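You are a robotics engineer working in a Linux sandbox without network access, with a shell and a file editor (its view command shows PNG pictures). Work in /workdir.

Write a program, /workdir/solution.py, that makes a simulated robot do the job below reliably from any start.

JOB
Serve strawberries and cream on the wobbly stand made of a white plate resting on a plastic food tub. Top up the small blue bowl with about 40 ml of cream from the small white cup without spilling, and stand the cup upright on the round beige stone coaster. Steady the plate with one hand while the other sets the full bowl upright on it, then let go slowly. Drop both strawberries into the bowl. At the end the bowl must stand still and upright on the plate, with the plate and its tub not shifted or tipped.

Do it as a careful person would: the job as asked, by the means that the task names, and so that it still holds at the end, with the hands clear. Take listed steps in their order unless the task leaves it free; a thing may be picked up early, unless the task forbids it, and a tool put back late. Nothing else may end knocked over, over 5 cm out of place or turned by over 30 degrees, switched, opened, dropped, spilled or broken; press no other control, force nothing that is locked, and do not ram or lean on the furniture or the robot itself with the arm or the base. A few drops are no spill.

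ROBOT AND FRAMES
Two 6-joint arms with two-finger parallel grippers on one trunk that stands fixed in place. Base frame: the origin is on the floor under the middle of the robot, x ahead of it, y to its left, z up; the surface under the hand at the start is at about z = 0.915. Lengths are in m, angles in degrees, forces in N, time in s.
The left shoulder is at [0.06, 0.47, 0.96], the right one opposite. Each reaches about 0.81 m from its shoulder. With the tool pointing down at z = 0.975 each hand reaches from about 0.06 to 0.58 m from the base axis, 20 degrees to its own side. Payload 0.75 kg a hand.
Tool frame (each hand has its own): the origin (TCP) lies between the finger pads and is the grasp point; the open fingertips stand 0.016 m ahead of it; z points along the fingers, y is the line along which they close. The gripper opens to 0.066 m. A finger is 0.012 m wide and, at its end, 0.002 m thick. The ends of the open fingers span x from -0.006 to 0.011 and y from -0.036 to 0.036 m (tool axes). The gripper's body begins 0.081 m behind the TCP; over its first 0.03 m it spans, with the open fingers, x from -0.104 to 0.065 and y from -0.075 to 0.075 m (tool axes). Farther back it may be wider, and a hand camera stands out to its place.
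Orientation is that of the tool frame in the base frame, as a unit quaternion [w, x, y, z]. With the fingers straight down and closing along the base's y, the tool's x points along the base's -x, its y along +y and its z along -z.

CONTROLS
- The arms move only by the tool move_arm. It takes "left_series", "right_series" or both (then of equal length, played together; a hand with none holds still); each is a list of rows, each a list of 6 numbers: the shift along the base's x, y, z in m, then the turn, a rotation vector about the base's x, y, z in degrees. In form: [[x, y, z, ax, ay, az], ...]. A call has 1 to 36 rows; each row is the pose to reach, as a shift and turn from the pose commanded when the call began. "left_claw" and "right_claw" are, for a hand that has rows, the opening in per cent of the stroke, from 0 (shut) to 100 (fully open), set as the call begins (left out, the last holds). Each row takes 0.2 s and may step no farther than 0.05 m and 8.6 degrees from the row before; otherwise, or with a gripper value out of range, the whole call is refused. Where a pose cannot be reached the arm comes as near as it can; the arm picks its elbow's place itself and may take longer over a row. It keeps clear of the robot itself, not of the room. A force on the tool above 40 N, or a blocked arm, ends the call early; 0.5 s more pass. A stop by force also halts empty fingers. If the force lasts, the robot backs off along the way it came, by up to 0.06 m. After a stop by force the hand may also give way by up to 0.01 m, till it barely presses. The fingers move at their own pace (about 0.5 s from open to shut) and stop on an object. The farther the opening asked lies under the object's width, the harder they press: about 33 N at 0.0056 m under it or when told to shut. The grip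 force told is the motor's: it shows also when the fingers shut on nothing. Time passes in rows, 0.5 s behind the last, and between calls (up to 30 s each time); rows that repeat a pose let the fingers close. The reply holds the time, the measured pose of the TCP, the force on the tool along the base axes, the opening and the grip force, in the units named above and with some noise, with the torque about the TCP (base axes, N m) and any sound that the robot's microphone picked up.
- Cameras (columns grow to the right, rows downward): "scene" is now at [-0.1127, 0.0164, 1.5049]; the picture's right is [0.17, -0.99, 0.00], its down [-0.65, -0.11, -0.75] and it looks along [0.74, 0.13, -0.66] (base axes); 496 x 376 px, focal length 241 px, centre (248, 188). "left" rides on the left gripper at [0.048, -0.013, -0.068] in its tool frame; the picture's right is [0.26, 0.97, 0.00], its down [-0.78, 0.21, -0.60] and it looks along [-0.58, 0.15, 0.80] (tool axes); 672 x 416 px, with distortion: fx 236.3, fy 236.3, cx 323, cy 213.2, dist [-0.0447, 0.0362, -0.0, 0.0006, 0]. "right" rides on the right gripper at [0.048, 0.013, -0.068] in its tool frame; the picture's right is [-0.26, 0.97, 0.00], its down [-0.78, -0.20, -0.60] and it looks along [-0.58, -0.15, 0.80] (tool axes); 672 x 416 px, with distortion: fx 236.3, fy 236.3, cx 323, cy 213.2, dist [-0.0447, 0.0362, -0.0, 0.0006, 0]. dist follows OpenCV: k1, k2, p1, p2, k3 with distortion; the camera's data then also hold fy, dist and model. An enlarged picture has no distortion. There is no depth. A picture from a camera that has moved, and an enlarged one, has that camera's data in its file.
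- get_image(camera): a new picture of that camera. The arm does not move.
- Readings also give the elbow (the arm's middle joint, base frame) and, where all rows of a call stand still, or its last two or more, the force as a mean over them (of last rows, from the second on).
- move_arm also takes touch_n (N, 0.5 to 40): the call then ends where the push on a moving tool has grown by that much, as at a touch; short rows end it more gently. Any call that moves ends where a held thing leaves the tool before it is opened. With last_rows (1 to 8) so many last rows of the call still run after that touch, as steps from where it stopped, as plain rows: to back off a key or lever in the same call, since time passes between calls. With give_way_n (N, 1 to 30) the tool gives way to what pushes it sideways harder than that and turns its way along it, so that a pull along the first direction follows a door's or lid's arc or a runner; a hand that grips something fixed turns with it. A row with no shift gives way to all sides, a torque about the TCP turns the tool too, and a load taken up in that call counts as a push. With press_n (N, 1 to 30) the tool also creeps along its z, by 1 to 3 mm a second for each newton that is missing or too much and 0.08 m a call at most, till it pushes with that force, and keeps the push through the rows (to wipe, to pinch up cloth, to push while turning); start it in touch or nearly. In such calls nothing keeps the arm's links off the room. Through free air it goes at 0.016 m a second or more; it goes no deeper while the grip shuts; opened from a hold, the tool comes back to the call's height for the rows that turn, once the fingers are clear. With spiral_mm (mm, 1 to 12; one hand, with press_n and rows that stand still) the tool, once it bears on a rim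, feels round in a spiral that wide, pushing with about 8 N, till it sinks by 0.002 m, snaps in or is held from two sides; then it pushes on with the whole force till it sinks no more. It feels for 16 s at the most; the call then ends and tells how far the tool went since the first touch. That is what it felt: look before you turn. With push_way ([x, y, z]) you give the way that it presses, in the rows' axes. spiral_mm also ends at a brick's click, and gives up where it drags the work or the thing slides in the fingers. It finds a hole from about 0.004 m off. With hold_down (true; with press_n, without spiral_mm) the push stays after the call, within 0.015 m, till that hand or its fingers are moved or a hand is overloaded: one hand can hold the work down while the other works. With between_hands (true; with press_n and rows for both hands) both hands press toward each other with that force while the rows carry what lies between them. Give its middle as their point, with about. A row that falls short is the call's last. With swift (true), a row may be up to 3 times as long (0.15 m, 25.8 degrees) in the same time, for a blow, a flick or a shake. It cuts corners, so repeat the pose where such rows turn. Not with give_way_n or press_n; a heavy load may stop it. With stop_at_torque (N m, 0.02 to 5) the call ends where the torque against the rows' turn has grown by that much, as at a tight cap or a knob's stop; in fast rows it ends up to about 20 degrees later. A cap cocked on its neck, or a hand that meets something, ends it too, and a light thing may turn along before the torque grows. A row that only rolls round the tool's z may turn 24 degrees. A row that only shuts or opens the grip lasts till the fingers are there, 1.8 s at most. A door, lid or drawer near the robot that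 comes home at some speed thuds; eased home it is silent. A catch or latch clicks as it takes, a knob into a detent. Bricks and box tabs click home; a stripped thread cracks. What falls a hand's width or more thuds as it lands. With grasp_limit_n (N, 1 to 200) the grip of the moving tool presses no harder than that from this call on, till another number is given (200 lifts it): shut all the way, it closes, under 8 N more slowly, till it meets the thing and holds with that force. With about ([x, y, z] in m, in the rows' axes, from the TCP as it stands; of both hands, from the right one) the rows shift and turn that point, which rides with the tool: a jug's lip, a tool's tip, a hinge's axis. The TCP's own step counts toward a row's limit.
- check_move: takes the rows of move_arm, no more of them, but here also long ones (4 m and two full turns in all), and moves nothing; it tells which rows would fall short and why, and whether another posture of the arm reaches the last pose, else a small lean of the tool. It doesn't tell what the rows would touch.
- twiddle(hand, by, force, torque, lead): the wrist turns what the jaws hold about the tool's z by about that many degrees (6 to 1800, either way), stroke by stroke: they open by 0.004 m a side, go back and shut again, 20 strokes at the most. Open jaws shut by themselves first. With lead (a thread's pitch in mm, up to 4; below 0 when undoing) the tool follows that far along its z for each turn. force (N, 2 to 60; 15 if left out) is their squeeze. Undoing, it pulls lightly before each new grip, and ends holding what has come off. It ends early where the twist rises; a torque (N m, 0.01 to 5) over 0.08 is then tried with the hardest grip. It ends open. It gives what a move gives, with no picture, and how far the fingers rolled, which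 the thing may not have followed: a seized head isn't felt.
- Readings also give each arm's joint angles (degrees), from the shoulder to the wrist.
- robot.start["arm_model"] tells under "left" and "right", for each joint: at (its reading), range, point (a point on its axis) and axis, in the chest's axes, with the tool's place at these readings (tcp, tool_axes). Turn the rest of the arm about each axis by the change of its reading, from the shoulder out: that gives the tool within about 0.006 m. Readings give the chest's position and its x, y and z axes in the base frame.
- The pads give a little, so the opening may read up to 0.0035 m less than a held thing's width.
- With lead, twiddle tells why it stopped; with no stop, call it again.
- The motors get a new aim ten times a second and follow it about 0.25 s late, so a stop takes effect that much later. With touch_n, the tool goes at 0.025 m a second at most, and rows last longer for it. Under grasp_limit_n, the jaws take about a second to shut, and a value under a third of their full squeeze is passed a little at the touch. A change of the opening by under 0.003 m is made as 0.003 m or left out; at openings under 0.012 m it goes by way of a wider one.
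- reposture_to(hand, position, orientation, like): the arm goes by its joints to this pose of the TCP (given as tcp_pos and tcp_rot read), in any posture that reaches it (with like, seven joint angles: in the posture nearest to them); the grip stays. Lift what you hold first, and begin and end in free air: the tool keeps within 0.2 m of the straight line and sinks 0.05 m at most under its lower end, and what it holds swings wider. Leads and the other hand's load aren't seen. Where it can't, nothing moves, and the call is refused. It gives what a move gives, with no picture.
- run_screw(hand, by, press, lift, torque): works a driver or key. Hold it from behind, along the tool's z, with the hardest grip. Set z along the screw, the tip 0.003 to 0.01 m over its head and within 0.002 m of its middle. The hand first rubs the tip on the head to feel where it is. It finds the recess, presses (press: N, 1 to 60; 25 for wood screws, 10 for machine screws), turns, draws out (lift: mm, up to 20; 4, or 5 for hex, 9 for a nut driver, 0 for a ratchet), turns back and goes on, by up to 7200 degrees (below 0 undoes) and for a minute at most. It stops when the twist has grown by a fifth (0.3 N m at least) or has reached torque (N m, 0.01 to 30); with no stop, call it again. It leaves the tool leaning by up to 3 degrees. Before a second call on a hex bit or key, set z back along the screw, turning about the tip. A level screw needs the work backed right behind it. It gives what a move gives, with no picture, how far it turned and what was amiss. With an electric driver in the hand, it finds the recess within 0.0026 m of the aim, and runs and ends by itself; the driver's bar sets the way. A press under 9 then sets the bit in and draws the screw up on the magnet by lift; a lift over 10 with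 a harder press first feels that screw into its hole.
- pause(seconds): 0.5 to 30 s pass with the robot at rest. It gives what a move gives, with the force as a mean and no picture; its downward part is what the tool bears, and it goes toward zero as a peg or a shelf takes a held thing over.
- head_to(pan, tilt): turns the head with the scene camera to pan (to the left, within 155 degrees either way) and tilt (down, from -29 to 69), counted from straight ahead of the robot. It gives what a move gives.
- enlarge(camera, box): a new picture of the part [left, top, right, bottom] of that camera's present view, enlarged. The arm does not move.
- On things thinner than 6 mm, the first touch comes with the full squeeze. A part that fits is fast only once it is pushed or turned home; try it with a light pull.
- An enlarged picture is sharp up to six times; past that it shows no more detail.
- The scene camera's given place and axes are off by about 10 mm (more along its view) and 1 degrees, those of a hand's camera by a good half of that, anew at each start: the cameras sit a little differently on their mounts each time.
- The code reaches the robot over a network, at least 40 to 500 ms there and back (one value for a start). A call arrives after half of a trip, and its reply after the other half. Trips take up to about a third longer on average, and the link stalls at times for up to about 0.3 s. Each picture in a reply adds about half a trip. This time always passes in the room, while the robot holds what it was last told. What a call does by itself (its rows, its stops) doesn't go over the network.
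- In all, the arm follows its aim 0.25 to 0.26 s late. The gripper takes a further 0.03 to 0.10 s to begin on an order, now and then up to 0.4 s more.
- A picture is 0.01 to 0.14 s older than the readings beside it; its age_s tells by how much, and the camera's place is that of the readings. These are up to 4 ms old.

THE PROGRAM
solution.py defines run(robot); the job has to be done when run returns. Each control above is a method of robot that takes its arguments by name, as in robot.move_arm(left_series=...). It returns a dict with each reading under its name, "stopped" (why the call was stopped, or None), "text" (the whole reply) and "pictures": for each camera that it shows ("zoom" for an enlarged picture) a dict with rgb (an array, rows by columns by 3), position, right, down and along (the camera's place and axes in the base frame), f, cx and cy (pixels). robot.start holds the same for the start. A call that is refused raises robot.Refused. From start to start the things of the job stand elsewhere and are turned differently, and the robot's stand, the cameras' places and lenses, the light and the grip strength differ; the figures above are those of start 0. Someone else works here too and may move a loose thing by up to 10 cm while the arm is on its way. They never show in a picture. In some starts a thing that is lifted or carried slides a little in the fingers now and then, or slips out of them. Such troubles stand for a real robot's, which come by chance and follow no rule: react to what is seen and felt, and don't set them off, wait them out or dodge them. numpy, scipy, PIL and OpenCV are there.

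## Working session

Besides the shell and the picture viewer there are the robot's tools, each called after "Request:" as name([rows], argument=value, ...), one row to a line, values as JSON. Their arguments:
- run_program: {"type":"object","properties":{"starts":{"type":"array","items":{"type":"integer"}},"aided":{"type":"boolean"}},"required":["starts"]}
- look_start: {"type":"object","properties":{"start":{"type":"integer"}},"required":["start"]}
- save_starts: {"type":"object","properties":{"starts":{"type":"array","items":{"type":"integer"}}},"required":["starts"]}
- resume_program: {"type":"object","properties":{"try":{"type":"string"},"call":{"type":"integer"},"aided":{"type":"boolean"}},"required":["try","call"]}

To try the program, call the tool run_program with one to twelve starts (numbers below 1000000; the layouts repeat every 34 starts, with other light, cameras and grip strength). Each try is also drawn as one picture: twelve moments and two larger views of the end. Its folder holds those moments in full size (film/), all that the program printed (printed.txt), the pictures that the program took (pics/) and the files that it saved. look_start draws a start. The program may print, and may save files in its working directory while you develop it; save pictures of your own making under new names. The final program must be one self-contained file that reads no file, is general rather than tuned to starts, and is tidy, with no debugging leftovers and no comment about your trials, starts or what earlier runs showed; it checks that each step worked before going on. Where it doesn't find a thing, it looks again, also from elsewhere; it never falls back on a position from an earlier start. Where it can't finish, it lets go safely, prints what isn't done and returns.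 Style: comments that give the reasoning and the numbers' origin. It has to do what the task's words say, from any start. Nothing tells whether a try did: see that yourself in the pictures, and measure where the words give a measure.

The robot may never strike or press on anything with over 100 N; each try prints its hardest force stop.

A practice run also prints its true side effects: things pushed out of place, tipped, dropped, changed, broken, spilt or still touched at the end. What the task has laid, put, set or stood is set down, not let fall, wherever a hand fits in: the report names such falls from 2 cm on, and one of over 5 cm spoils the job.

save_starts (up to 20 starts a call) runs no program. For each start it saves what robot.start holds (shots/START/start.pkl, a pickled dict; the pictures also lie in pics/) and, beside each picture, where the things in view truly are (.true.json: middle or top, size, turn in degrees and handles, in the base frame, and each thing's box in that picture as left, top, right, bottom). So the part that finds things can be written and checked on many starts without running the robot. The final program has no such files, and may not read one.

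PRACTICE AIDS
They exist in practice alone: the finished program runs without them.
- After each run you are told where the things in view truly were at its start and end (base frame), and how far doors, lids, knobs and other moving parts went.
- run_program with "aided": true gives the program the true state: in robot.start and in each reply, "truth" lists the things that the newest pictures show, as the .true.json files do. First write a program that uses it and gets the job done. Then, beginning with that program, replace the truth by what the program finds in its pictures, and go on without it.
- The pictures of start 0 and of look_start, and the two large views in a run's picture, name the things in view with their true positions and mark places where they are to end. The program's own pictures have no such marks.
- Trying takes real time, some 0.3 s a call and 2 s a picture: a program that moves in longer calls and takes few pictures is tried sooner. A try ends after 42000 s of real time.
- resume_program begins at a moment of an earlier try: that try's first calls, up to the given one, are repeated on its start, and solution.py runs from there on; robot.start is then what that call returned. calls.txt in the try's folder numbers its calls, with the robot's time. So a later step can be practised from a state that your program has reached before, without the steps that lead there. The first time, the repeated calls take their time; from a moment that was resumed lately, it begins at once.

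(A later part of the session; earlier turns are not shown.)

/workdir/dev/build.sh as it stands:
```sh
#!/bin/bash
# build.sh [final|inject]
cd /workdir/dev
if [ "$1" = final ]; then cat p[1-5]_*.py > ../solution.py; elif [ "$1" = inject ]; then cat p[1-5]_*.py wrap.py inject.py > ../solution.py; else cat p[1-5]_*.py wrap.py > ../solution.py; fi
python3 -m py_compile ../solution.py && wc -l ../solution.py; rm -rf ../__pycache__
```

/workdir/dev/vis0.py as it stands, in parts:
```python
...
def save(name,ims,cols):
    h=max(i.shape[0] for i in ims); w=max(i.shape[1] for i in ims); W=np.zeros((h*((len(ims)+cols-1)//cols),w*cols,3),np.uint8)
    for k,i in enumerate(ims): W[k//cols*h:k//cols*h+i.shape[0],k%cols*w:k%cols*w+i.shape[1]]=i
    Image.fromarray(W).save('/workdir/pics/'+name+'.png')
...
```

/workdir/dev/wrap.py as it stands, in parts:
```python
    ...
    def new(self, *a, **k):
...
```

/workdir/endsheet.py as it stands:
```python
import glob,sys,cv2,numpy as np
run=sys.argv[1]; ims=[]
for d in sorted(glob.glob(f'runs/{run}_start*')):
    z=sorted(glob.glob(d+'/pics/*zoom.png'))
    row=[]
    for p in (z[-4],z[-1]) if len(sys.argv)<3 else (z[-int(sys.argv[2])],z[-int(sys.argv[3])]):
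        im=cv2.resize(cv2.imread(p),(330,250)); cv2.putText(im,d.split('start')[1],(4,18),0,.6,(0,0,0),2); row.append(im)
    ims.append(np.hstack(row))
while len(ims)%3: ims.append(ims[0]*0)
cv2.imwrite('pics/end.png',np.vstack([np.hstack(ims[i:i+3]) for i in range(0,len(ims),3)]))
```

```bash
cd /workdir && dev/build.sh final && mkdir -p dev/old/final1 && cp solution.py dev/p[1-5]_*.py dev/old/final1/ && grep -c "DEV ONLY\|truth\|open(\|pickle\|imwrite" solution.py; md5sum solution.py; tail -18 solution.py
```

```text
2082 ../solution.py
0
22a0425875d887b06681515addadec8a  solution.py
                    arm.line(arm.tcp - 0.07 * arm.rot[:, Z], arm.rot, CREEP)


def run(robot):
    job = Job(robot)
    steps = [(job.survey, "finding the things"),
             (job.top_up_bowl, "topping up the bowl"),
             (job.stand_cup, "standing the cup on the coaster"),
             (job.serve_bowl, "setting the bowl on the plate"),
             (job.add_berry, "dropping the first strawberry in"),
             (job.add_berry, "dropping the second strawberry in"),
             (job.inspect, "checking the result")]
    for k, (step, _) in enumerate(steps):
        if not job.attempt(step):
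            job.give_up()
            print("Not done:", ", ".join(name for _, name in steps[k:]) + ".")
            return
    print("The strawberries and cream are served.")
```

Request:
run_program(starts=[54,55,58,61,73,74,75,76,77,78,79,80])

```text
start 54: the simulator could not run this start; take another

start 55: the program ran to its end; ended at 423 s after 258 calls; force stops 0; side effects: none; picture: runs/033_start55/film.png
truly, at the start (base frame, m): toothpick cup middle [0.627, -0.302, 0.94], turned -15.0 degrees; meal bowl middle [0.511, -0.199, 0.945], turned -87.0 degrees; sandstone coaster middle [0.62, -0.17, 0.918], turned 90.0 degrees; side plate middle [0.46, -0.04, 0.988], turned 90.0 degrees; hulled strawberry middle [0.42, 0.32, 0.933], turned 90.0 degrees; hulled strawberry middle [0.45, 0.2, 0.933], turned 90.0 degrees; television plug middle [0.355, -0.723, 0.994], turned -180.0 degrees; television middle [0.458, -0.635, 1.093], turned 90.0 degrees; bread roll middle [0.498, 0.53, 0.962]; television cord middle [0.386, -0.591, 0.933]; coupon book middle [0.505, 0.565, 0.937], turned 74.0 degrees; crossword book middle [0.5, 0.535, 0.921], turned 78.0 degrees; soda maker middle [0.523, -1.04, 1.12], turned 90.0 degrees
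truly, at the end (base frame, m): toothpick cup middle [0.622, -0.169, 0.947], turned 45.0 degrees; meal bowl middle [0.462, -0.037, 1.013], turned -77.0 degrees; sandstone coaster middle [0.62, -0.17, 0.918], turned 90.0 degrees; side plate middle [0.459, -0.038, 0.988], turned 90.0 degrees; hulled strawberry middle [0.467, -0.055, 1.016], turned 26.0 degrees; hulled strawberry middle [0.457, -0.018, 1.017], turned 74.0 degrees; television middle [0.458, -0.635, 1.093], turned 90.0 degrees; television cord middle [0.386, -0.591, 0.933]; television plug middle [0.355, -0.723, 0.994], turned -180.0 degrees; bread roll middle [0.498, 0.53, 0.962]; coupon book middle [0.505, 0.565, 0.937], turned 74.0 degrees; crossword book middle [0.5, 0.535, 0.921], turned 78.0 degrees
truly, parts that move: television power button slides from 0 (shut) to 2 (open) mm: -0 at the start, -0 to -0 on the way, -0 at the end; island linen top drawer slides from 0 (shut) to 400 (open) mm: 0 at the start, 0 to 0 on the way, 0 at the end; island pan drawer slides from 0 (shut) to 400 (open) mm: 0 at the start, 0 to 0 on the way, 0 at the end
Poured 40 ml of cream.
The strawberries and cream are served.

start 58: the program ran to its end; ended at 362 s after 211 calls; force stops 0; side effects: none; picture: runs/033_start58/film.png
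truly, at the start (base frame, m): toothpick cup middle [0.533, -0.241, 0.94], turned -14.0 degrees; meal bowl middle [0.375, -0.139, 0.945], turned -13.0 degrees; sandstone coaster middle [0.57, -0.12, 0.918], turned 90.0 degrees; side plate middle [0.41, 0.01, 0.988], turned 90.0 degrees; hulled strawberry middle [0.37, 0.37, 0.933], turned 90.0 degrees; hulled strawberry middle [0.4, 0.25, 0.933], turned 90.0 degrees; television plug middle [0.305, -0.674, 0.994], turned -180.0 degrees; television middle [0.411, -0.585, 1.093], turned 90.0 degrees; television cord middle [0.336, -0.542, 0.933]; bread roll middle [0.448, 0.58, 0.962]; crossword book middle [0.45, 0.585, 0.921], turned 78.0 degrees; coupon book middle [0.455, 0.615, 0.937], turned 74.0 degrees; soda maker middle [0.472, -0.99, 1.12], turned 90.0 degrees
truly, at the end (base frame, m): toothpick cup middle [0.571, -0.119, 0.947], turned 50.0 degrees; meal bowl middle [0.411, 0.014, 1.013], turned 7.0 degrees; sandstone coaster middle [0.57, -0.12, 0.918], turned 90.0 degrees; side plate middle [0.41, 0.012, 0.988], turned 90.0 degrees; hulled strawberry middle [0.409, 0.032, 1.016], turned 9.0 degrees; hulled strawberry middle [0.399, -0.003, 1.016], turned 88.0 degrees; television middle [0.411, -0.585, 1.093], turned 90.0 degrees; television plug middle [0.305, -0.674, 0.994], turned -180.0 degrees; television cord middle [0.336, -0.542, 0.933]; bread roll middle [0.448, 0.58, 0.962]; crossword book middle [0.45, 0.585, 0.921], turned 78.0 degrees; coupon book middle [0.455, 0.615, 0.937], turned 74.0 degrees
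truly, parts that move: television power button slides from 0 (shut) to 2 (open) mm: -0 at the start, -0 to -0 on the way, -0 at the end; island linen top drawer slides from 0 (shut) to 400 (open) mm: 0 at the start, 0 to 0 on the way, 0 at the end; island pan drawer slides from 0 (shut) to 400 (open) mm: 0 at the start, 0 to 0 on the way, 0 at the end
Poured 39 ml of cream.
The strawberries and cream are served.

start 61: the program ran to its end; ended at 383 s after 220 calls; force stops 0; side effects: none; picture: runs/033_start61/film.png
truly, at the start (base frame, m): toothpick cup middle [0.636, -0.346, 0.94], turned 38.0 degrees; meal bowl middle [0.434, -0.235, 0.945], turned -165.0 degrees; sandstone coaster middle [0.62, -0.17, 0.918], turned 90.0 degrees; side plate middle [0.46, -0.04, 0.988], turned 90.0 degrees; hulled strawberry middle [0.42, 0.32, 0.933], turned 90.0 degrees; hulled strawberry middle [0.45, 0.2, 0.933], turned 90.0 degrees; television plug middle [0.355, -0.724, 0.994], turned -180.0 degrees; television middle [0.46, -0.635, 1.093], turned 90.0 degrees; bread roll middle [0.498, 0.53, 0.962]; television cord middle [0.386, -0.592, 0.933]; coupon book middle [0.505, 0.565, 0.937], turned 74.0 degrees; crossword book middle [0.5, 0.535, 0.921], turned 78.0 degrees; soda maker middle [0.522, -1.04, 1.12], turned 90.0 degrees
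truly, at the end (base frame, m): toothpick cup middle [0.624, -0.17, 0.947], turned 113.0 degrees; meal bowl middle [0.463, -0.037, 1.013], turned -138.0 degrees; sandstone coaster middle [0.62, -0.17, 0.918], turned 90.0 degrees; side plate middle [0.459, -0.038, 0.988], turned 89.0 degrees; hulled strawberry middle [0.478, -0.046, 1.017], turned 72.0 degrees; hulled strawberry middle [0.45, -0.028, 1.017], turned 93.0 degrees; television middle [0.46, -0.635, 1.093], turned 90.0 degrees; television plug middle [0.355, -0.724, 0.994], turned -180.0 degrees; television cord middle [0.386, -0.592, 0.933]; bread roll middle [0.498, 0.53, 0.962]; coupon book middle [0.505, 0.565, 0.937], turned 74.0 degrees; crossword book middle [0.5, 0.535, 0.921], turned 78.0 degrees
truly, parts that move: television power button slides from 0 (shut) to 2 (open) mm: -0 at the start, -0 to -0 on the way, -0 at the end; island linen top drawer slides from 0 (shut) to 400 (open) mm: 0 at the start, 0 to 0 on the way, 0 at the end; island pan drawer slides from 0 (shut) to 400 (open) mm: 0 at the start, 0 to 0 on the way, 0 at the end
Poured 41 ml of cream.
The strawberries and cream are served.

start 73: the program ran to its end; ended at 491 s after 269 calls; force stops 0; side effects: none; picture: runs/033_start73/film.png
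truly, at the start (base frame, m): toothpick cup middle [0.718, -0.394, 0.94], turned -7.0 degrees; meal bowl middle [0.547, -0.28, 0.945], turned 118.0 degrees; sandstone coaster middle [0.67, -0.22, 0.918], turned 90.0 degrees; side plate middle [0.51, -0.09, 0.988], turned 90.0 degrees; hulled strawberry middle [0.47, 0.27, 0.933], turned 90.0 degrees; hulled strawberry middle [0.5, 0.15, 0.933], turned 90.0 degrees; television plug middle [0.405, -0.774, 0.994], turned -180.0 degrees; television middle [0.511, -0.685, 1.093], turned 90.0 degrees; bread roll middle [0.548, 0.48, 0.962]; television cord middle [0.436, -0.642, 0.933]; coupon book middle [0.555, 0.515, 0.937], turned 74.0 degrees; crossword book middle [0.55, 0.485, 0.921], turned 78.0 degrees
truly, at the end (base frame, m): toothpick cup middle [0.679, -0.21, 0.947], turned 59.0 degrees; meal bowl middle [0.512, -0.087, 1.013], turned 149.0 degrees; sandstone coaster middle [0.67, -0.22, 0.918], turned 90.0 degrees; side plate middle [0.509, -0.09, 0.988], turned 90.0 degrees; hulled strawberry middle [0.496, -0.092, 1.016], turned 15.0 degrees; hulled strawberry middle [0.531, -0.094, 1.011], turned 26.0 degrees; television cord middle [0.436, -0.642, 0.933]; television middle [0.511, -0.685, 1.093], turned 90.0 degrees; television plug middle [0.405, -0.774, 0.994], turned -180.0 degrees; bread roll middle [0.548, 0.48, 0.962]; coupon book middle [0.555, 0.515, 0.937], turned 74.0 degrees; crossword book middle [0.55, 0.485, 0.921], turned 78.0 degrees
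truly, parts that move: television power button slides from 0 (shut) to 2 (open) mm: -0 at the start, -0 to -0 on the way, -0 at the end; island linen top drawer slides from 0 (shut) to 400 (open) mm: 0 at the start, 0 to 0 on the way, 0 at the end; island pan drawer slides from 0 (shut) to 400 (open) mm: 0 at the start, 0 to 0 on the way, 0 at the end
Poured 39 ml of cream.
The strawberries and cream are served.

start 74: the program ran to its end; ended at 581 s after 287 calls; force stops 0; side effects: none; picture: runs/033_start74/film.png
truly, at the start (base frame, m): toothpick cup middle [0.604, -0.42, 0.94], turned 16.0 degrees; meal bowl middle [0.451, -0.335, 0.945], turned -102.0 degrees; sandstone coaster middle [0.67, -0.32, 0.918], turned 90.0 degrees; side plate middle [0.51, -0.19, 0.988], turned 90.0 degrees; hulled strawberry middle [0.47, 0.17, 0.933], turned 90.0 degrees; hulled strawberry middle [0.5, 0.05, 0.933], turned 90.0 degrees; bread roll middle [0.548, 0.38, 0.962]; television plug middle [0.405, -0.873, 0.994], turned -180.0 degrees; coupon book middle [0.555, 0.415, 0.937], turned 74.0 degrees; television middle [0.51, -0.785, 1.093], turned 90.0 degrees; crossword book middle [0.55, 0.385, 0.921], turned 78.0 degrees; television cord middle [0.436, -0.741, 0.933]
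truly, at the end (base frame, m): toothpick cup middle [0.672, -0.318, 0.947], turned 77.0 degrees; meal bowl middle [0.51, -0.188, 1.013], turned -85.0 degrees; sandstone coaster middle [0.67, -0.32, 0.918], turned 90.0 degrees; side plate middle [0.511, -0.189, 0.988], turned 90.0 degrees; hulled strawberry middle [0.531, -0.187, 1.017], turned 31.0 degrees; hulled strawberry middle [0.495, -0.174, 1.017], turned 33.0 degrees; television cord middle [0.436, -0.741, 0.933]; television middle [0.51, -0.785, 1.093], turned 90.0 degrees; bread roll middle [0.548, 0.38, 0.962]; coupon book middle [0.555, 0.415, 0.937], turned 74.0 degrees; television plug middle [0.405, -0.873, 0.994], turned -180.0 degrees; crossword book middle [0.55, 0.385, 0.921], turned 78.0 degrees
truly, parts that move: television power button slides from 0 (shut) to 2 (open) mm: -0 at the start, -0 to -0 on the way, -0 at the end; island linen top drawer slides from 0 (shut) to 400 (open) mm: 0 at the start, 0 to 0 on the way, 0 at the end; island pan drawer slides from 0 (shut) to 400 (open) mm: 0 at the start, 0 to 0 on the way, 0 at the end
Poured 41 ml of cream.
The strawberries and cream are served.

start 75: the program ran to its end; ended at 495 s after 253 calls; force stops 0; side effects: none; picture: runs/033_start75/film.png
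truly, at the start (base frame, m): toothpick cup middle [0.651, -0.343, 0.94], turned -21.0 degrees; meal bowl middle [0.442, -0.31, 0.945], turned 129.0 degrees; sandstone coaster middle [0.67, -0.22, 0.918], turned 90.0 degrees; side plate middle [0.51, -0.09, 0.988], turned 90.0 degrees; hulled strawberry middle [0.47, 0.27, 0.933], turned 90.0 degrees; hulled strawberry middle [0.5, 0.15, 0.933], turned 90.0 degrees; bread roll middle [0.548, 0.48, 0.962]; television power button middle [0.51, -0.394, 1.005], slid to -0.0 (shut 0.0, open 0.002); food tub middle [0.51, -0.09, 0.945], turned 90.0 degrees; coupon book middle [0.555, 0.515, 0.937], turned 74.0 degrees; crossword book middle [0.55, 0.485, 0.921], turned 78.0 degrees
truly, at the end (base frame, m): toothpick cup middle [0.671, -0.22, 0.947], turned -53.0 degrees; meal bowl middle [0.511, -0.086, 1.013], turned 149.0 degrees; sandstone coaster middle [0.67, -0.22, 0.918], turned 90.0 degrees; side plate middle [0.51, -0.089, 0.988], turned 90.0 degrees; hulled strawberry middle [0.496, -0.075, 1.016], turned 72.0 degrees; hulled strawberry middle [0.526, -0.092, 1.013], turned 28.0 degrees; television cord middle [0.436, -0.642, 0.933]; television middle [0.51, -0.685, 1.093], turned 90.0 degrees; bread roll middle [0.548, 0.48, 0.962]; coupon book middle [0.555, 0.515, 0.937], turned 74.0 degrees; crossword book middle [0.55, 0.485, 0.921], turned 78.0 degrees
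truly, parts that move: television power button slides from 0 (shut) to 2 (open) mm: -0 at the start, -0 to -0 on the way, -0 at the end; island linen top drawer slides from 0 (shut) to 400 (open) mm: 0 at the start, 0 to 0 on the way, 0 at the end; island pan drawer slides from 0 (shut) to 400 (open) mm: 0 at the start, 0 to 0 on the way, 0 at the end
Trouble: the right arm stopped: stopped in row 10 (right hand): the held thing left the tool; the commanded pose is now the measured one.
Poured 36 ml of cream.
The strawberries and cream are served.

start 76: the program ran to its end; ended at 366 s after 213 calls; force stops 0; side effects: none; picture: runs/033_start76/film.png
truly, at the start (base frame, m): toothpick cup middle [0.589, -0.407, 0.94], turned 42.0 degrees; meal bowl middle [0.435, -0.265, 0.945], turned 142.0 degrees; sandstone coaster middle [0.57, -0.22, 0.918], turned 90.0 degrees; side plate middle [0.41, -0.09, 0.988], turned 90.0 degrees; hulled strawberry middle [0.37, 0.27, 0.933], turned 90.0 degrees; hulled strawberry middle [0.4, 0.15, 0.933], turned 90.0 degrees; bread roll middle [0.448, 0.48, 0.962]; lid middle [0.41, -0.09, 0.973], turned 90.0 degrees; coupon book middle [0.455, 0.515, 0.937], turned 74.0 degrees; crossword book middle [0.45, 0.485, 0.921], turned 78.0 degrees; food tub middle [0.41, -0.09, 0.945], turned 90.0 degrees
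truly, at the end (base frame, m): toothpick cup middle [0.585, -0.22, 0.947], turned 110.0 degrees; meal bowl middle [0.411, -0.088, 1.013], turned 159.0 degrees; sandstone coaster middle [0.57, -0.22, 0.918], turned 90.0 degrees; side plate middle [0.41, -0.089, 0.988], turned 90.0 degrees; hulled strawberry middle [0.423, -0.102, 1.017], turned 58.0 degrees; hulled strawberry middle [0.398, -0.079, 1.017], turned 90.0 degrees; television middle [0.41, -0.685, 1.093], turned 90.0 degrees; television cord middle [0.336, -0.642, 0.933]; television power button middle [0.41, -0.394, 1.005], slid to -0.0 (shut 0.0, open 0.002); bread roll middle [0.448, 0.48, 0.962]; coupon book middle [0.455, 0.515, 0.937], turned 74.0 degrees; crossword book middle [0.45, 0.485, 0.921], turned 78.0 degrees
truly, parts that move: television power button slides from 0 (shut) to 2 (open) mm: -0 at the start, -0 to -0 on the way, -0 at the end; island linen top drawer slides from 0 (shut) to 400 (open) mm: 0 at the start, 0 to 0 on the way, 0 at the end; remote power button slides from 0 (shut) to 2 (open) mm: -0 at the start, -0 to -0 on the way, -0 at the end; island pan drawer slides from 0 (shut) to 400 (open) mm: 0 at the start, 0 to 0 on the way, 0 at the end
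Poured 41 ml of cream.
The strawberries and cream are served.

start 77: the program ran to its end; ended at 376 s after 216 calls; force stops 0; side effects: none; picture: runs/033_start77/film.png
truly, at the start (base frame, m): toothpick cup middle [0.6, -0.34, 0.94], turned -22.0 degrees; meal bowl middle [0.42, -0.296, 0.945], turned 103.0 degrees; sandstone coaster middle [0.67, -0.22, 0.918], turned 90.0 degrees; side plate middle [0.51, -0.09, 0.988], turned 90.0 degrees; hulled strawberry middle [0.47, 0.27, 0.933], turned 90.0 degrees; hulled strawberry middle [0.5, 0.15, 0.933], turned 90.0 degrees; television plug middle [0.405, -0.773, 0.994], turned -180.0 degrees; television middle [0.51, -0.685, 1.093], turned 90.0 degrees; bread roll middle [0.548, 0.48, 0.962]; television cord middle [0.436, -0.641, 0.933]; coupon book middle [0.555, 0.515, 0.937], turned 74.0 degrees; crossword book middle [0.55, 0.485, 0.921], turned 78.0 degrees
truly, at the end (base frame, m): toothpick cup middle [0.672, -0.218, 0.947], turned 53.0 degrees; meal bowl middle [0.516, -0.086, 1.013], turned 126.0 degrees; sandstone coaster middle [0.67, -0.22, 0.918], turned 90.0 degrees; side plate middle [0.51, -0.089, 0.988], turned 90.0 degrees; hulled strawberry middle [0.533, -0.098, 1.017], turned 21.0 degrees; hulled strawberry middle [0.507, -0.067, 1.017], turned 104.0 degrees; television cord middle [0.436, -0.641, 0.933]; television middle [0.51, -0.685, 1.093], turned 90.0 degrees; bread roll middle [0.548, 0.48, 0.962]; coupon book middle [0.555, 0.515, 0.937], turned 74.0 degrees; crossword book middle [0.55, 0.485, 0.921], turned 78.0 degrees
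truly, parts that move: television power button slides from 0 (shut) to 2 (open) mm: -0 at the start, -0 to -0 on the way, -0 at the end; island linen top drawer slides from 0 (shut) to 400 (open) mm: 0 at the start, 0 to 0 on the way, 0 at the end; island pan drawer slides from 0 (shut) to 400 (open) mm: 0 at the start, 0 to 0 on the way, 0 at the end
Poured 40 ml of cream.
The strawberries and cream are served.

start 78: the program ran to its end; ended at 378 s after 216 calls; force stops 0; side effects: none; picture: runs/033_start78/film.png
truly, at the start (base frame, m): toothpick cup middle [0.67, -0.317, 0.94], turned 10.0 degrees; meal bowl middle [0.378, -0.173, 0.945], turned 13.0 degrees; sandstone coaster middle [0.62, -0.17, 0.918], turned 90.0 degrees; side plate middle [0.46, -0.04, 0.988], turned 90.0 degrees; hulled strawberry middle [0.42, 0.32, 0.933], turned 90.0 degrees; hulled strawberry middle [0.45, 0.2, 0.933], turned 90.0 degrees; television plug middle [0.355, -0.724, 0.994], turned -180.0 degrees; television middle [0.46, -0.635, 1.093], turned 90.0 degrees; bread roll middle [0.498, 0.53, 0.962]; television cord middle [0.386, -0.592, 0.933]; coupon book middle [0.505, 0.565, 0.937], turned 74.0 degrees; crossword book middle [0.5, 0.535, 0.921], turned 78.0 degrees; soda maker middle [0.522, -1.04, 1.12], turned 90.0 degrees
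truly, at the end (base frame, m): toothpick cup middle [0.625, -0.169, 0.947], turned 73.0 degrees; meal bowl middle [0.457, -0.036, 1.013], turned 9.0 degrees; sandstone coaster middle [0.62, -0.17, 0.918], turned 90.0 degrees; side plate middle [0.459, -0.038, 0.988], turned 89.0 degrees; hulled strawberry middle [0.461, -0.055, 1.017], turned 56.0 degrees; hulled strawberry middle [0.447, -0.022, 1.017], turned 52.0 degrees; television middle [0.46, -0.635, 1.093], turned 90.0 degrees; television cord middle [0.386, -0.592, 0.933]; television plug middle [0.355, -0.724, 0.994], turned -180.0 degrees; bread roll middle [0.498, 0.53, 0.962]; coupon book middle [0.505, 0.565, 0.937], turned 74.0 degrees; crossword book middle [0.5, 0.535, 0.921], turned 78.0 degrees
truly, parts that move: television power button slides from 0 (shut) to 2 (open) mm: -0 at the start, -0 to -0 on the way, -0 at the end; island linen top drawer slides from 0 (shut) to 400 (open) mm: 0 at the start, 0 to 0 on the way, 0 at the end; island pan drawer slides from 0 (shut) to 400 (open) mm: 0 at the start, 0 to 0 on the way, 0 at the end
Poured 40 ml of cream.
The strawberries and cream are served.

start 79: the program ran to its end; ended at 385 s after 215 calls; force stops 0; side effects: none; picture: runs/033_start79/film.png
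truly, at the start (base frame, m): toothpick cup middle [0.663, -0.364, 0.94], turned 33.0 degrees; meal bowl middle [0.442, -0.256, 0.945], turned 125.0 degrees; sandstone coaster middle [0.67, -0.22, 0.918], turned 90.0 degrees; side plate middle [0.51, -0.09, 0.988], turned 90.0 degrees; hulled strawberry middle [0.47, 0.27, 0.933], turned 90.0 degrees; hulled strawberry middle [0.5, 0.15, 0.933], turned 90.0 degrees; bread roll middle [0.548, 0.48, 0.962]; food tub middle [0.51, -0.09, 0.945], turned 90.0 degrees; coupon book middle [0.555, 0.515, 0.937], turned 74.0 degrees; crossword book middle [0.55, 0.485, 0.921], turned 78.0 degrees
truly, at the end (base frame, m): toothpick cup middle [0.672, -0.22, 0.947], turned 96.0 degrees; meal bowl middle [0.512, -0.087, 1.013], turned 146.0 degrees; sandstone coaster middle [0.67, -0.22, 0.918], turned 90.0 degrees; side plate middle [0.51, -0.089, 0.988], turned 90.0 degrees; hulled strawberry middle [0.497, -0.076, 1.017], turned 48.0 degrees; hulled strawberry middle [0.52, -0.101, 1.017], turned 104.0 degrees; television cord middle [0.436, -0.641, 0.933]; television middle [0.51, -0.685, 1.093], turned 90.0 degrees; bread roll middle [0.548, 0.48, 0.962]; coupon book middle [0.555, 0.515, 0.937], turned 74.0 degrees; crossword book middle [0.55, 0.485, 0.921], turned 78.0 degrees
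truly, parts that move: television power button slides from 0 (shut) to 2 (open) mm: -0 at the start, -0 to -0 on the way, -0 at the end; island linen top drawer slides from 0 (shut) to 400 (open) mm: 0 at the start, 0 to 0 on the way, 0 at the end; remote power button slides from 0 (shut) to 2 (open) mm: -0 at the start, -0 to -0 on the way, -0 at the end; island pan drawer slides from 0 (shut) to 400 (open) mm: 0 at the start, 0 to 0 on the way, 0 at the end
Poured 40 ml of cream.
The strawberries and cream are served.

start 80: the program ran to its end; ended at 416 s after 216 calls; force stops 0; side effects: none; picture: runs/033_start80/film.png
truly, at the start (base frame, m): toothpick cup middle [0.589, -0.252, 0.94], turned -54.0 degrees; meal bowl middle [0.401, -0.124, 0.945], turned 178.0 degrees; sandstone coaster middle [0.57, -0.12, 0.918], turned 90.0 degrees; side plate middle [0.41, 0.01, 0.988], turned 90.0 degrees; hulled strawberry middle [0.37, 0.37, 0.933], turned 90.0 degrees; hulled strawberry middle [0.4, 0.25, 0.933], turned 90.0 degrees; television plug middle [0.305, -0.673, 0.994], turned -180.0 degrees; television middle [0.412, -0.585, 1.093], turned 90.0 degrees; television cord middle [0.336, -0.542, 0.933]; food tub middle [0.41, 0.01, 0.945], turned 90.0 degrees; soda maker middle [0.473, -0.99, 1.12], turned 90.0 degrees; wrapped straw middle [0.57, 0.19, 0.918], turned 82.0 degrees; television power button middle [0.411, -0.294, 1.005], slid to -0.0 (shut 0.0, open 0.002)
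truly, at the end (base frame, m): toothpick cup middle [0.586, -0.12, 0.947], turned 1.0 degrees; meal bowl middle [0.413, 0.015, 1.013], turned -151.0 degrees; sandstone coaster middle [0.57, -0.12, 0.918], turned 90.0 degrees; side plate middle [0.41, 0.011, 0.988], turned 90.0 degrees; hulled strawberry middle [0.398, 0.026, 1.016], turned 26.0 degrees; hulled strawberry middle [0.422, -0.004, 1.011], turned 25.0 degrees; television middle [0.412, -0.585, 1.093], turned 90.0 degrees; television plug middle [0.305, -0.673, 0.994], turned -180.0 degrees; television cord middle [0.336, -0.542, 0.933]; bread roll middle [0.448, 0.58, 0.962]; crossword book middle [0.45, 0.585, 0.921], turned 78.0 degrees; coupon book middle [0.455, 0.615, 0.937], turned 74.0 degrees; television power button middle [0.411, -0.294, 1.005], slid to -0.0 (shut 0.0, open 0.002)
truly, parts that move: television power button slides from 0 (shut) to 2 (open) mm: -0 at the start, -0 to -0 on the way, -0 at the end; island linen top drawer slides from 0 (shut) to 400 (open) mm: 0 at the start, 0 to 0 on the way, 0 at the end; island pan drawer slides from 0 (shut) to 400 (open) mm: 0 at the start, 0 to 0 on the way, 0 at the end
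Poured 40 ml of cream.
The strawberries and cream are served.
```

```bash
cd /workdir && md5sum solution.py && ls && python3 endsheet.py 033 3 1; ls runs | tail -15
```

```text
22a0425875d887b06681515addadec8a  solution.py
dev
endsheet.py
pics
runs
sheet.py
shots
solution.py
start0
summ.py
032_start125
032_start127
032_start130
032_start132
033_start55
033_start58
033_start61
033_start73
033_start74
033_start75
033_start76
033_start77
033_start78
033_start79
033_start80
```

View /workdir/pics/end.png

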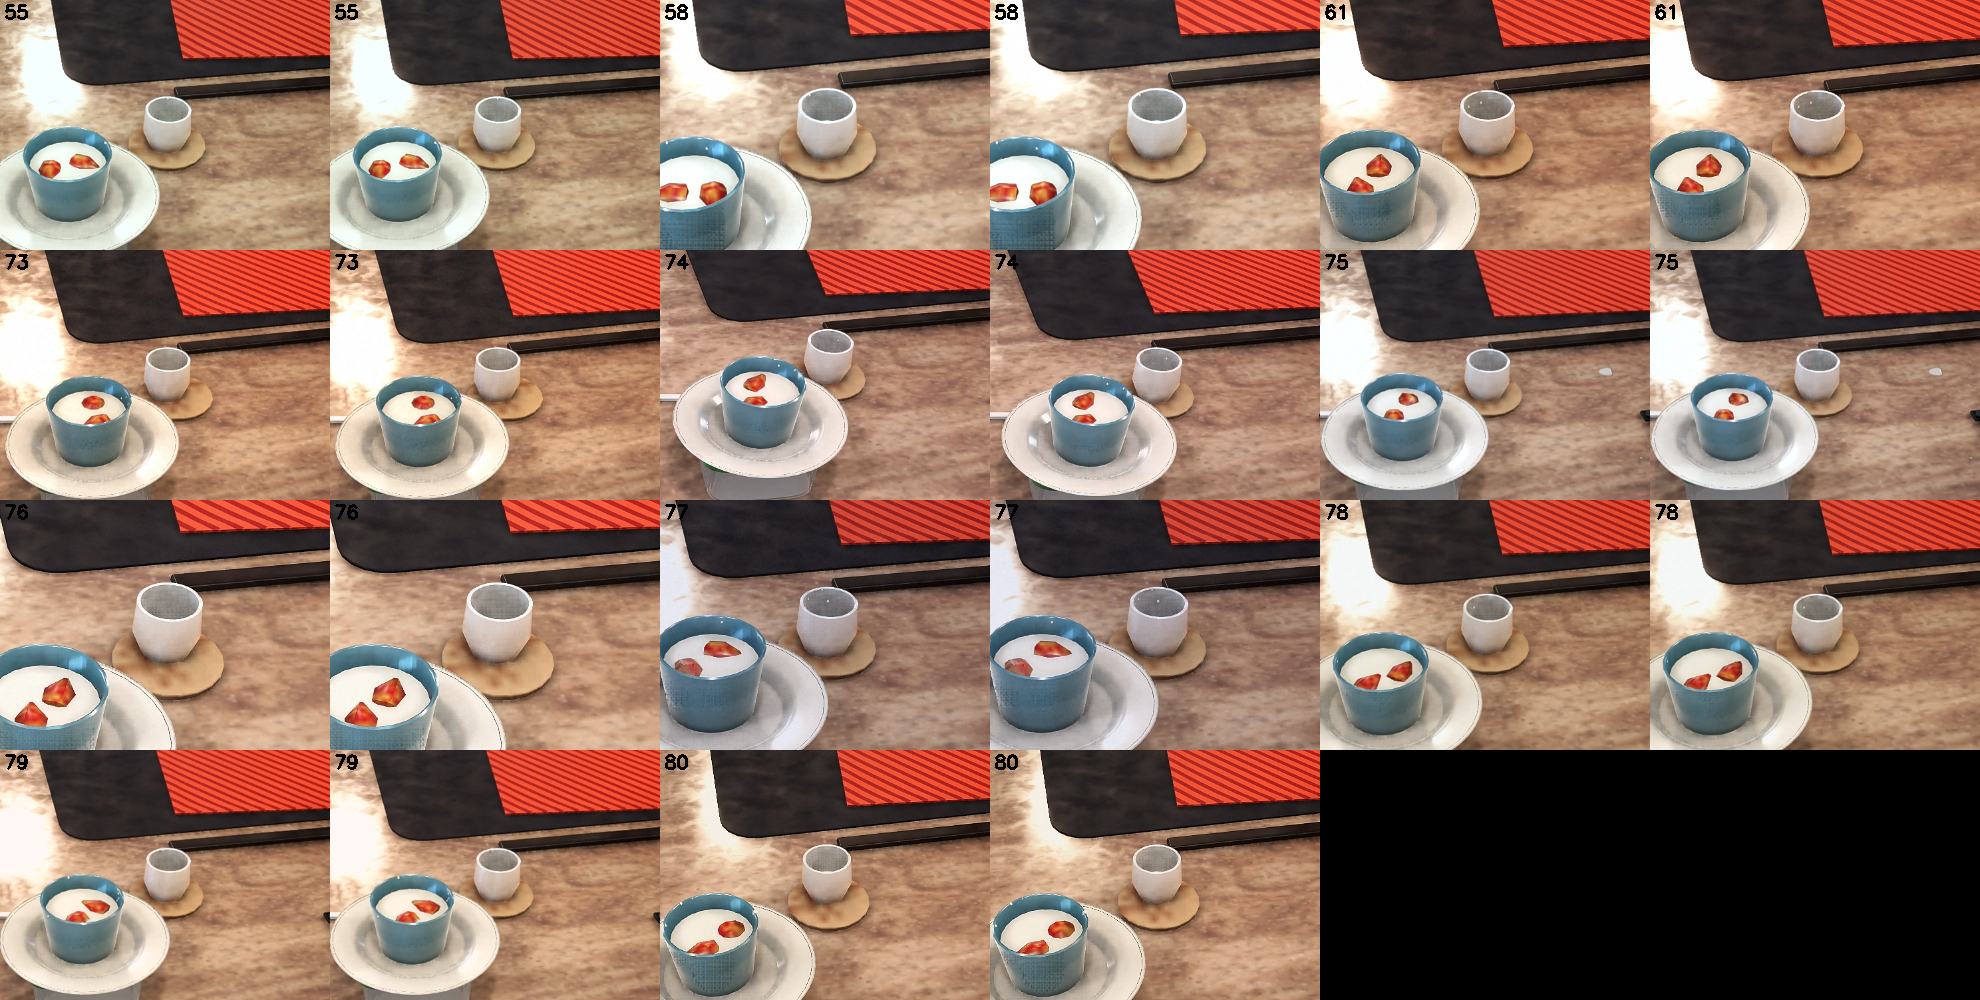

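```bash
cd /workdir && ls runs/033_start75 runs/033_start75/film; cat runs/033_start75/printed.txt; grep -n "left the tool" -B6 -A14 runs/033_start75/calls.txt | cut -c1-260 | head -80
```

```text
runs/033_start75:
calls.txt
film
film.png
pics
printed.txt
solution.py

runs/033_start75/film:
00_0s.png
01_20s.png
02_48s.png
03_71s.png
04_98s.png
05_122s.png
06_164s.png
07_208s.png
08_259s.png
09_328s.png
10_407s.png
11_495s.png
Trouble: the right arm stopped: stopped in row 10 (right hand): the held thing left the tool; the commanded pose is now the measured one.
Poured 36 ml of cream.
The strawberries and cream are served.
```

View /workdir/runs/033_start75/film.png

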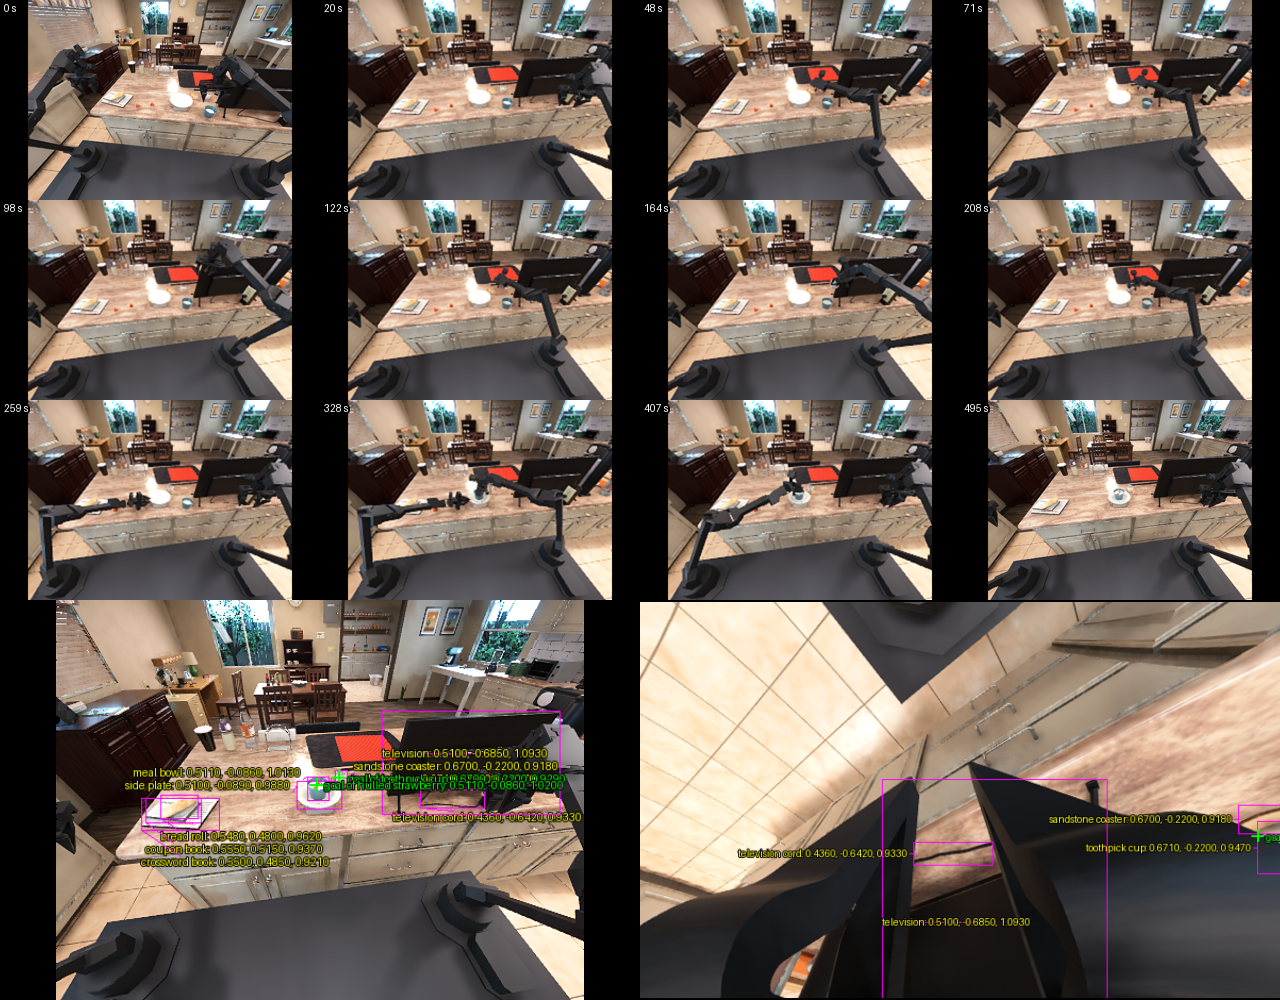

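```bash
cd /workdir && head -90 runs/033_start75/calls.txt | cut -c1-200; ls runs/033_start75/pics | grep png | head -70
```

```text
1 0.9 s reposture_to
2 3.0 s move_arm
3 5.4 s move_arm
4 6.4 s reposture_to
5 9.8 s move_arm
6 12.9 s move_arm
7 14.4 s head_to
8 14.6 s get_image
9 15.0 s enlarge
10 15.6 s enlarge
11 16.1 s enlarge
12 16.6 s enlarge
13 17.2 s enlarge
14 18.0 s enlarge
15 18.5 s enlarge
16 19.6 s enlarge
17 20.2 s enlarge
18 21.0 s enlarge
19 21.5 s enlarge
20 22.3 s enlarge
21 22.9 s enlarge
22 23.3 s enlarge
23 23.9 s enlarge
24 24.4 s enlarge
25 28.9 s move_arm
26 34.8 s move_arm
27 35.0 s enlarge
28 35.5 s enlarge
29 36.0 s enlarge
30 40.7 s move_arm
31 47.7 s move_arm
32 48.0 s enlarge
33 48.5 s enlarge
34 48.9 s enlarge
35 49.9 s enlarge
36 52.6 s move_arm
37 52.9 s enlarge
38 55.4 s move_arm
39 55.7 s enlarge
40 58.8 s move_arm
41 61.2 s move_arm
42 62.2 s move_arm
43 65.8 s move_arm
44 66.8 s reposture_to
45 67.8 s move_arm
46 70.0 s move_arm
47 71.4 s move_arm
48 76.8 s move_arm
49 81.8 s move_arm
50 82.1 s enlarge
51 82.5 s enlarge
52 83.0 s enlarge
53 83.5 s enlarge
54 84.4 s enlarge
55 85.0 s enlarge
56 85.5 s enlarge
57 92.8 s move_arm
58 97.9 s move_arm
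59 102.5 s move_arm
60 102.8 s enlarge
61 103.2 s enlarge
62 103.7 s enlarge
63 106.5 s move_arm
64 106.8 s enlarge
65 109.3 s move_arm
66 109.6 s enlarge
67 111.2 s move_arm
68 112.6 s move_arm
69 112.9 s enlarge
70 116.2 s move_arm
71 118.6 s move_arm
72 119.6 s move_arm
73 122.4 s move_arm
74 122.8 s enlarge
75 129.6 s move_arm
76 135.1 s move_arm
77 135.4 s enlarge
78 135.9 s enlarge
79 136.4 s enlarge
80 138.8 s move_arm
81 142.8 s move_arm
82 143.1 s enlarge
83 143.6 s enlarge
84 145.4 s move_arm
85 153.2 s move_arm
86 153.5 s enlarge
87 157.6 s move_arm
88 159.6 s move_arm
89 164.2 s move_arm
90 164.4 s enlarge
000_left.png
000_right.png
000_scene.png
010_scene.png
011_zoom.png
012_zoom.png
013_zoom.png
014_zoom.png
015_zoom.png
016_zoom.png
017_zoom.png
018_zoom.png
020_zoom.png
021_zoom.png
022_zoom.png
023_zoom.png
024_zoom.png
025_zoom.png
026_zoom.png
027_zoom.png
032_zoom.png
033_zoom.png
034_zoom.png
039_zoom.png
040_zoom.png
041_zoom.png
042_zoom.png
044_zoom.png
047_zoom.png
062_zoom.png
064_zoom.png
065_zoom.png
066_zoom.png
067_zoom.png
068_zoom.png
069_zoom.png
075_zoom.png
076_zoom.png
078_zoom.png
080_zoom.png
083_zoom.png
086_zoom.png
093_zoom.png
097_zoom.png
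098_zoom.png
099_zoom.png
103_zoom.png
104_zoom.png
108_zoom.png
113_zoom.png
118_zoom.png
119_zoom.png
120_zoom.png
122_zoom.png
123_zoom.png
138_zoom.png
145_zoom.png
146_zoom.png
147_zoom.png
150_zoom.png
151_zoom.png
152_zoom.png
156_zoom.png
157_zoom.png
158_zoom.png
161_zoom.png
163_zoom.png
165_zoom.png
172_zoom.png
175_zoom.png
```

```bash
cd /workdir && python3 - <<'E'
from PIL import Image, ImageDraw
import glob
names=['039','040','041','042','044','047','062','064','065','066','067','068','069','075','076','078']
W,H=480,360
sheet=Image.new('RGB',(W*4,H*4))
for i,n in enumerate(names):
    im=Image.open(f'runs/033_start75/pics/{n}_zoom.png').convert('RGB')
    im.thumbnail((W,H))
    d=ImageDraw.Draw(im); d.rectangle((0,0,30,14),fill='black'); d.text((2,2),n,fill='yellow')
    sheet.paste(im,((i%4)*W,(i//4)*H))
sheet.save('pics/slip75.png')
E
```

```text
(no output)
```

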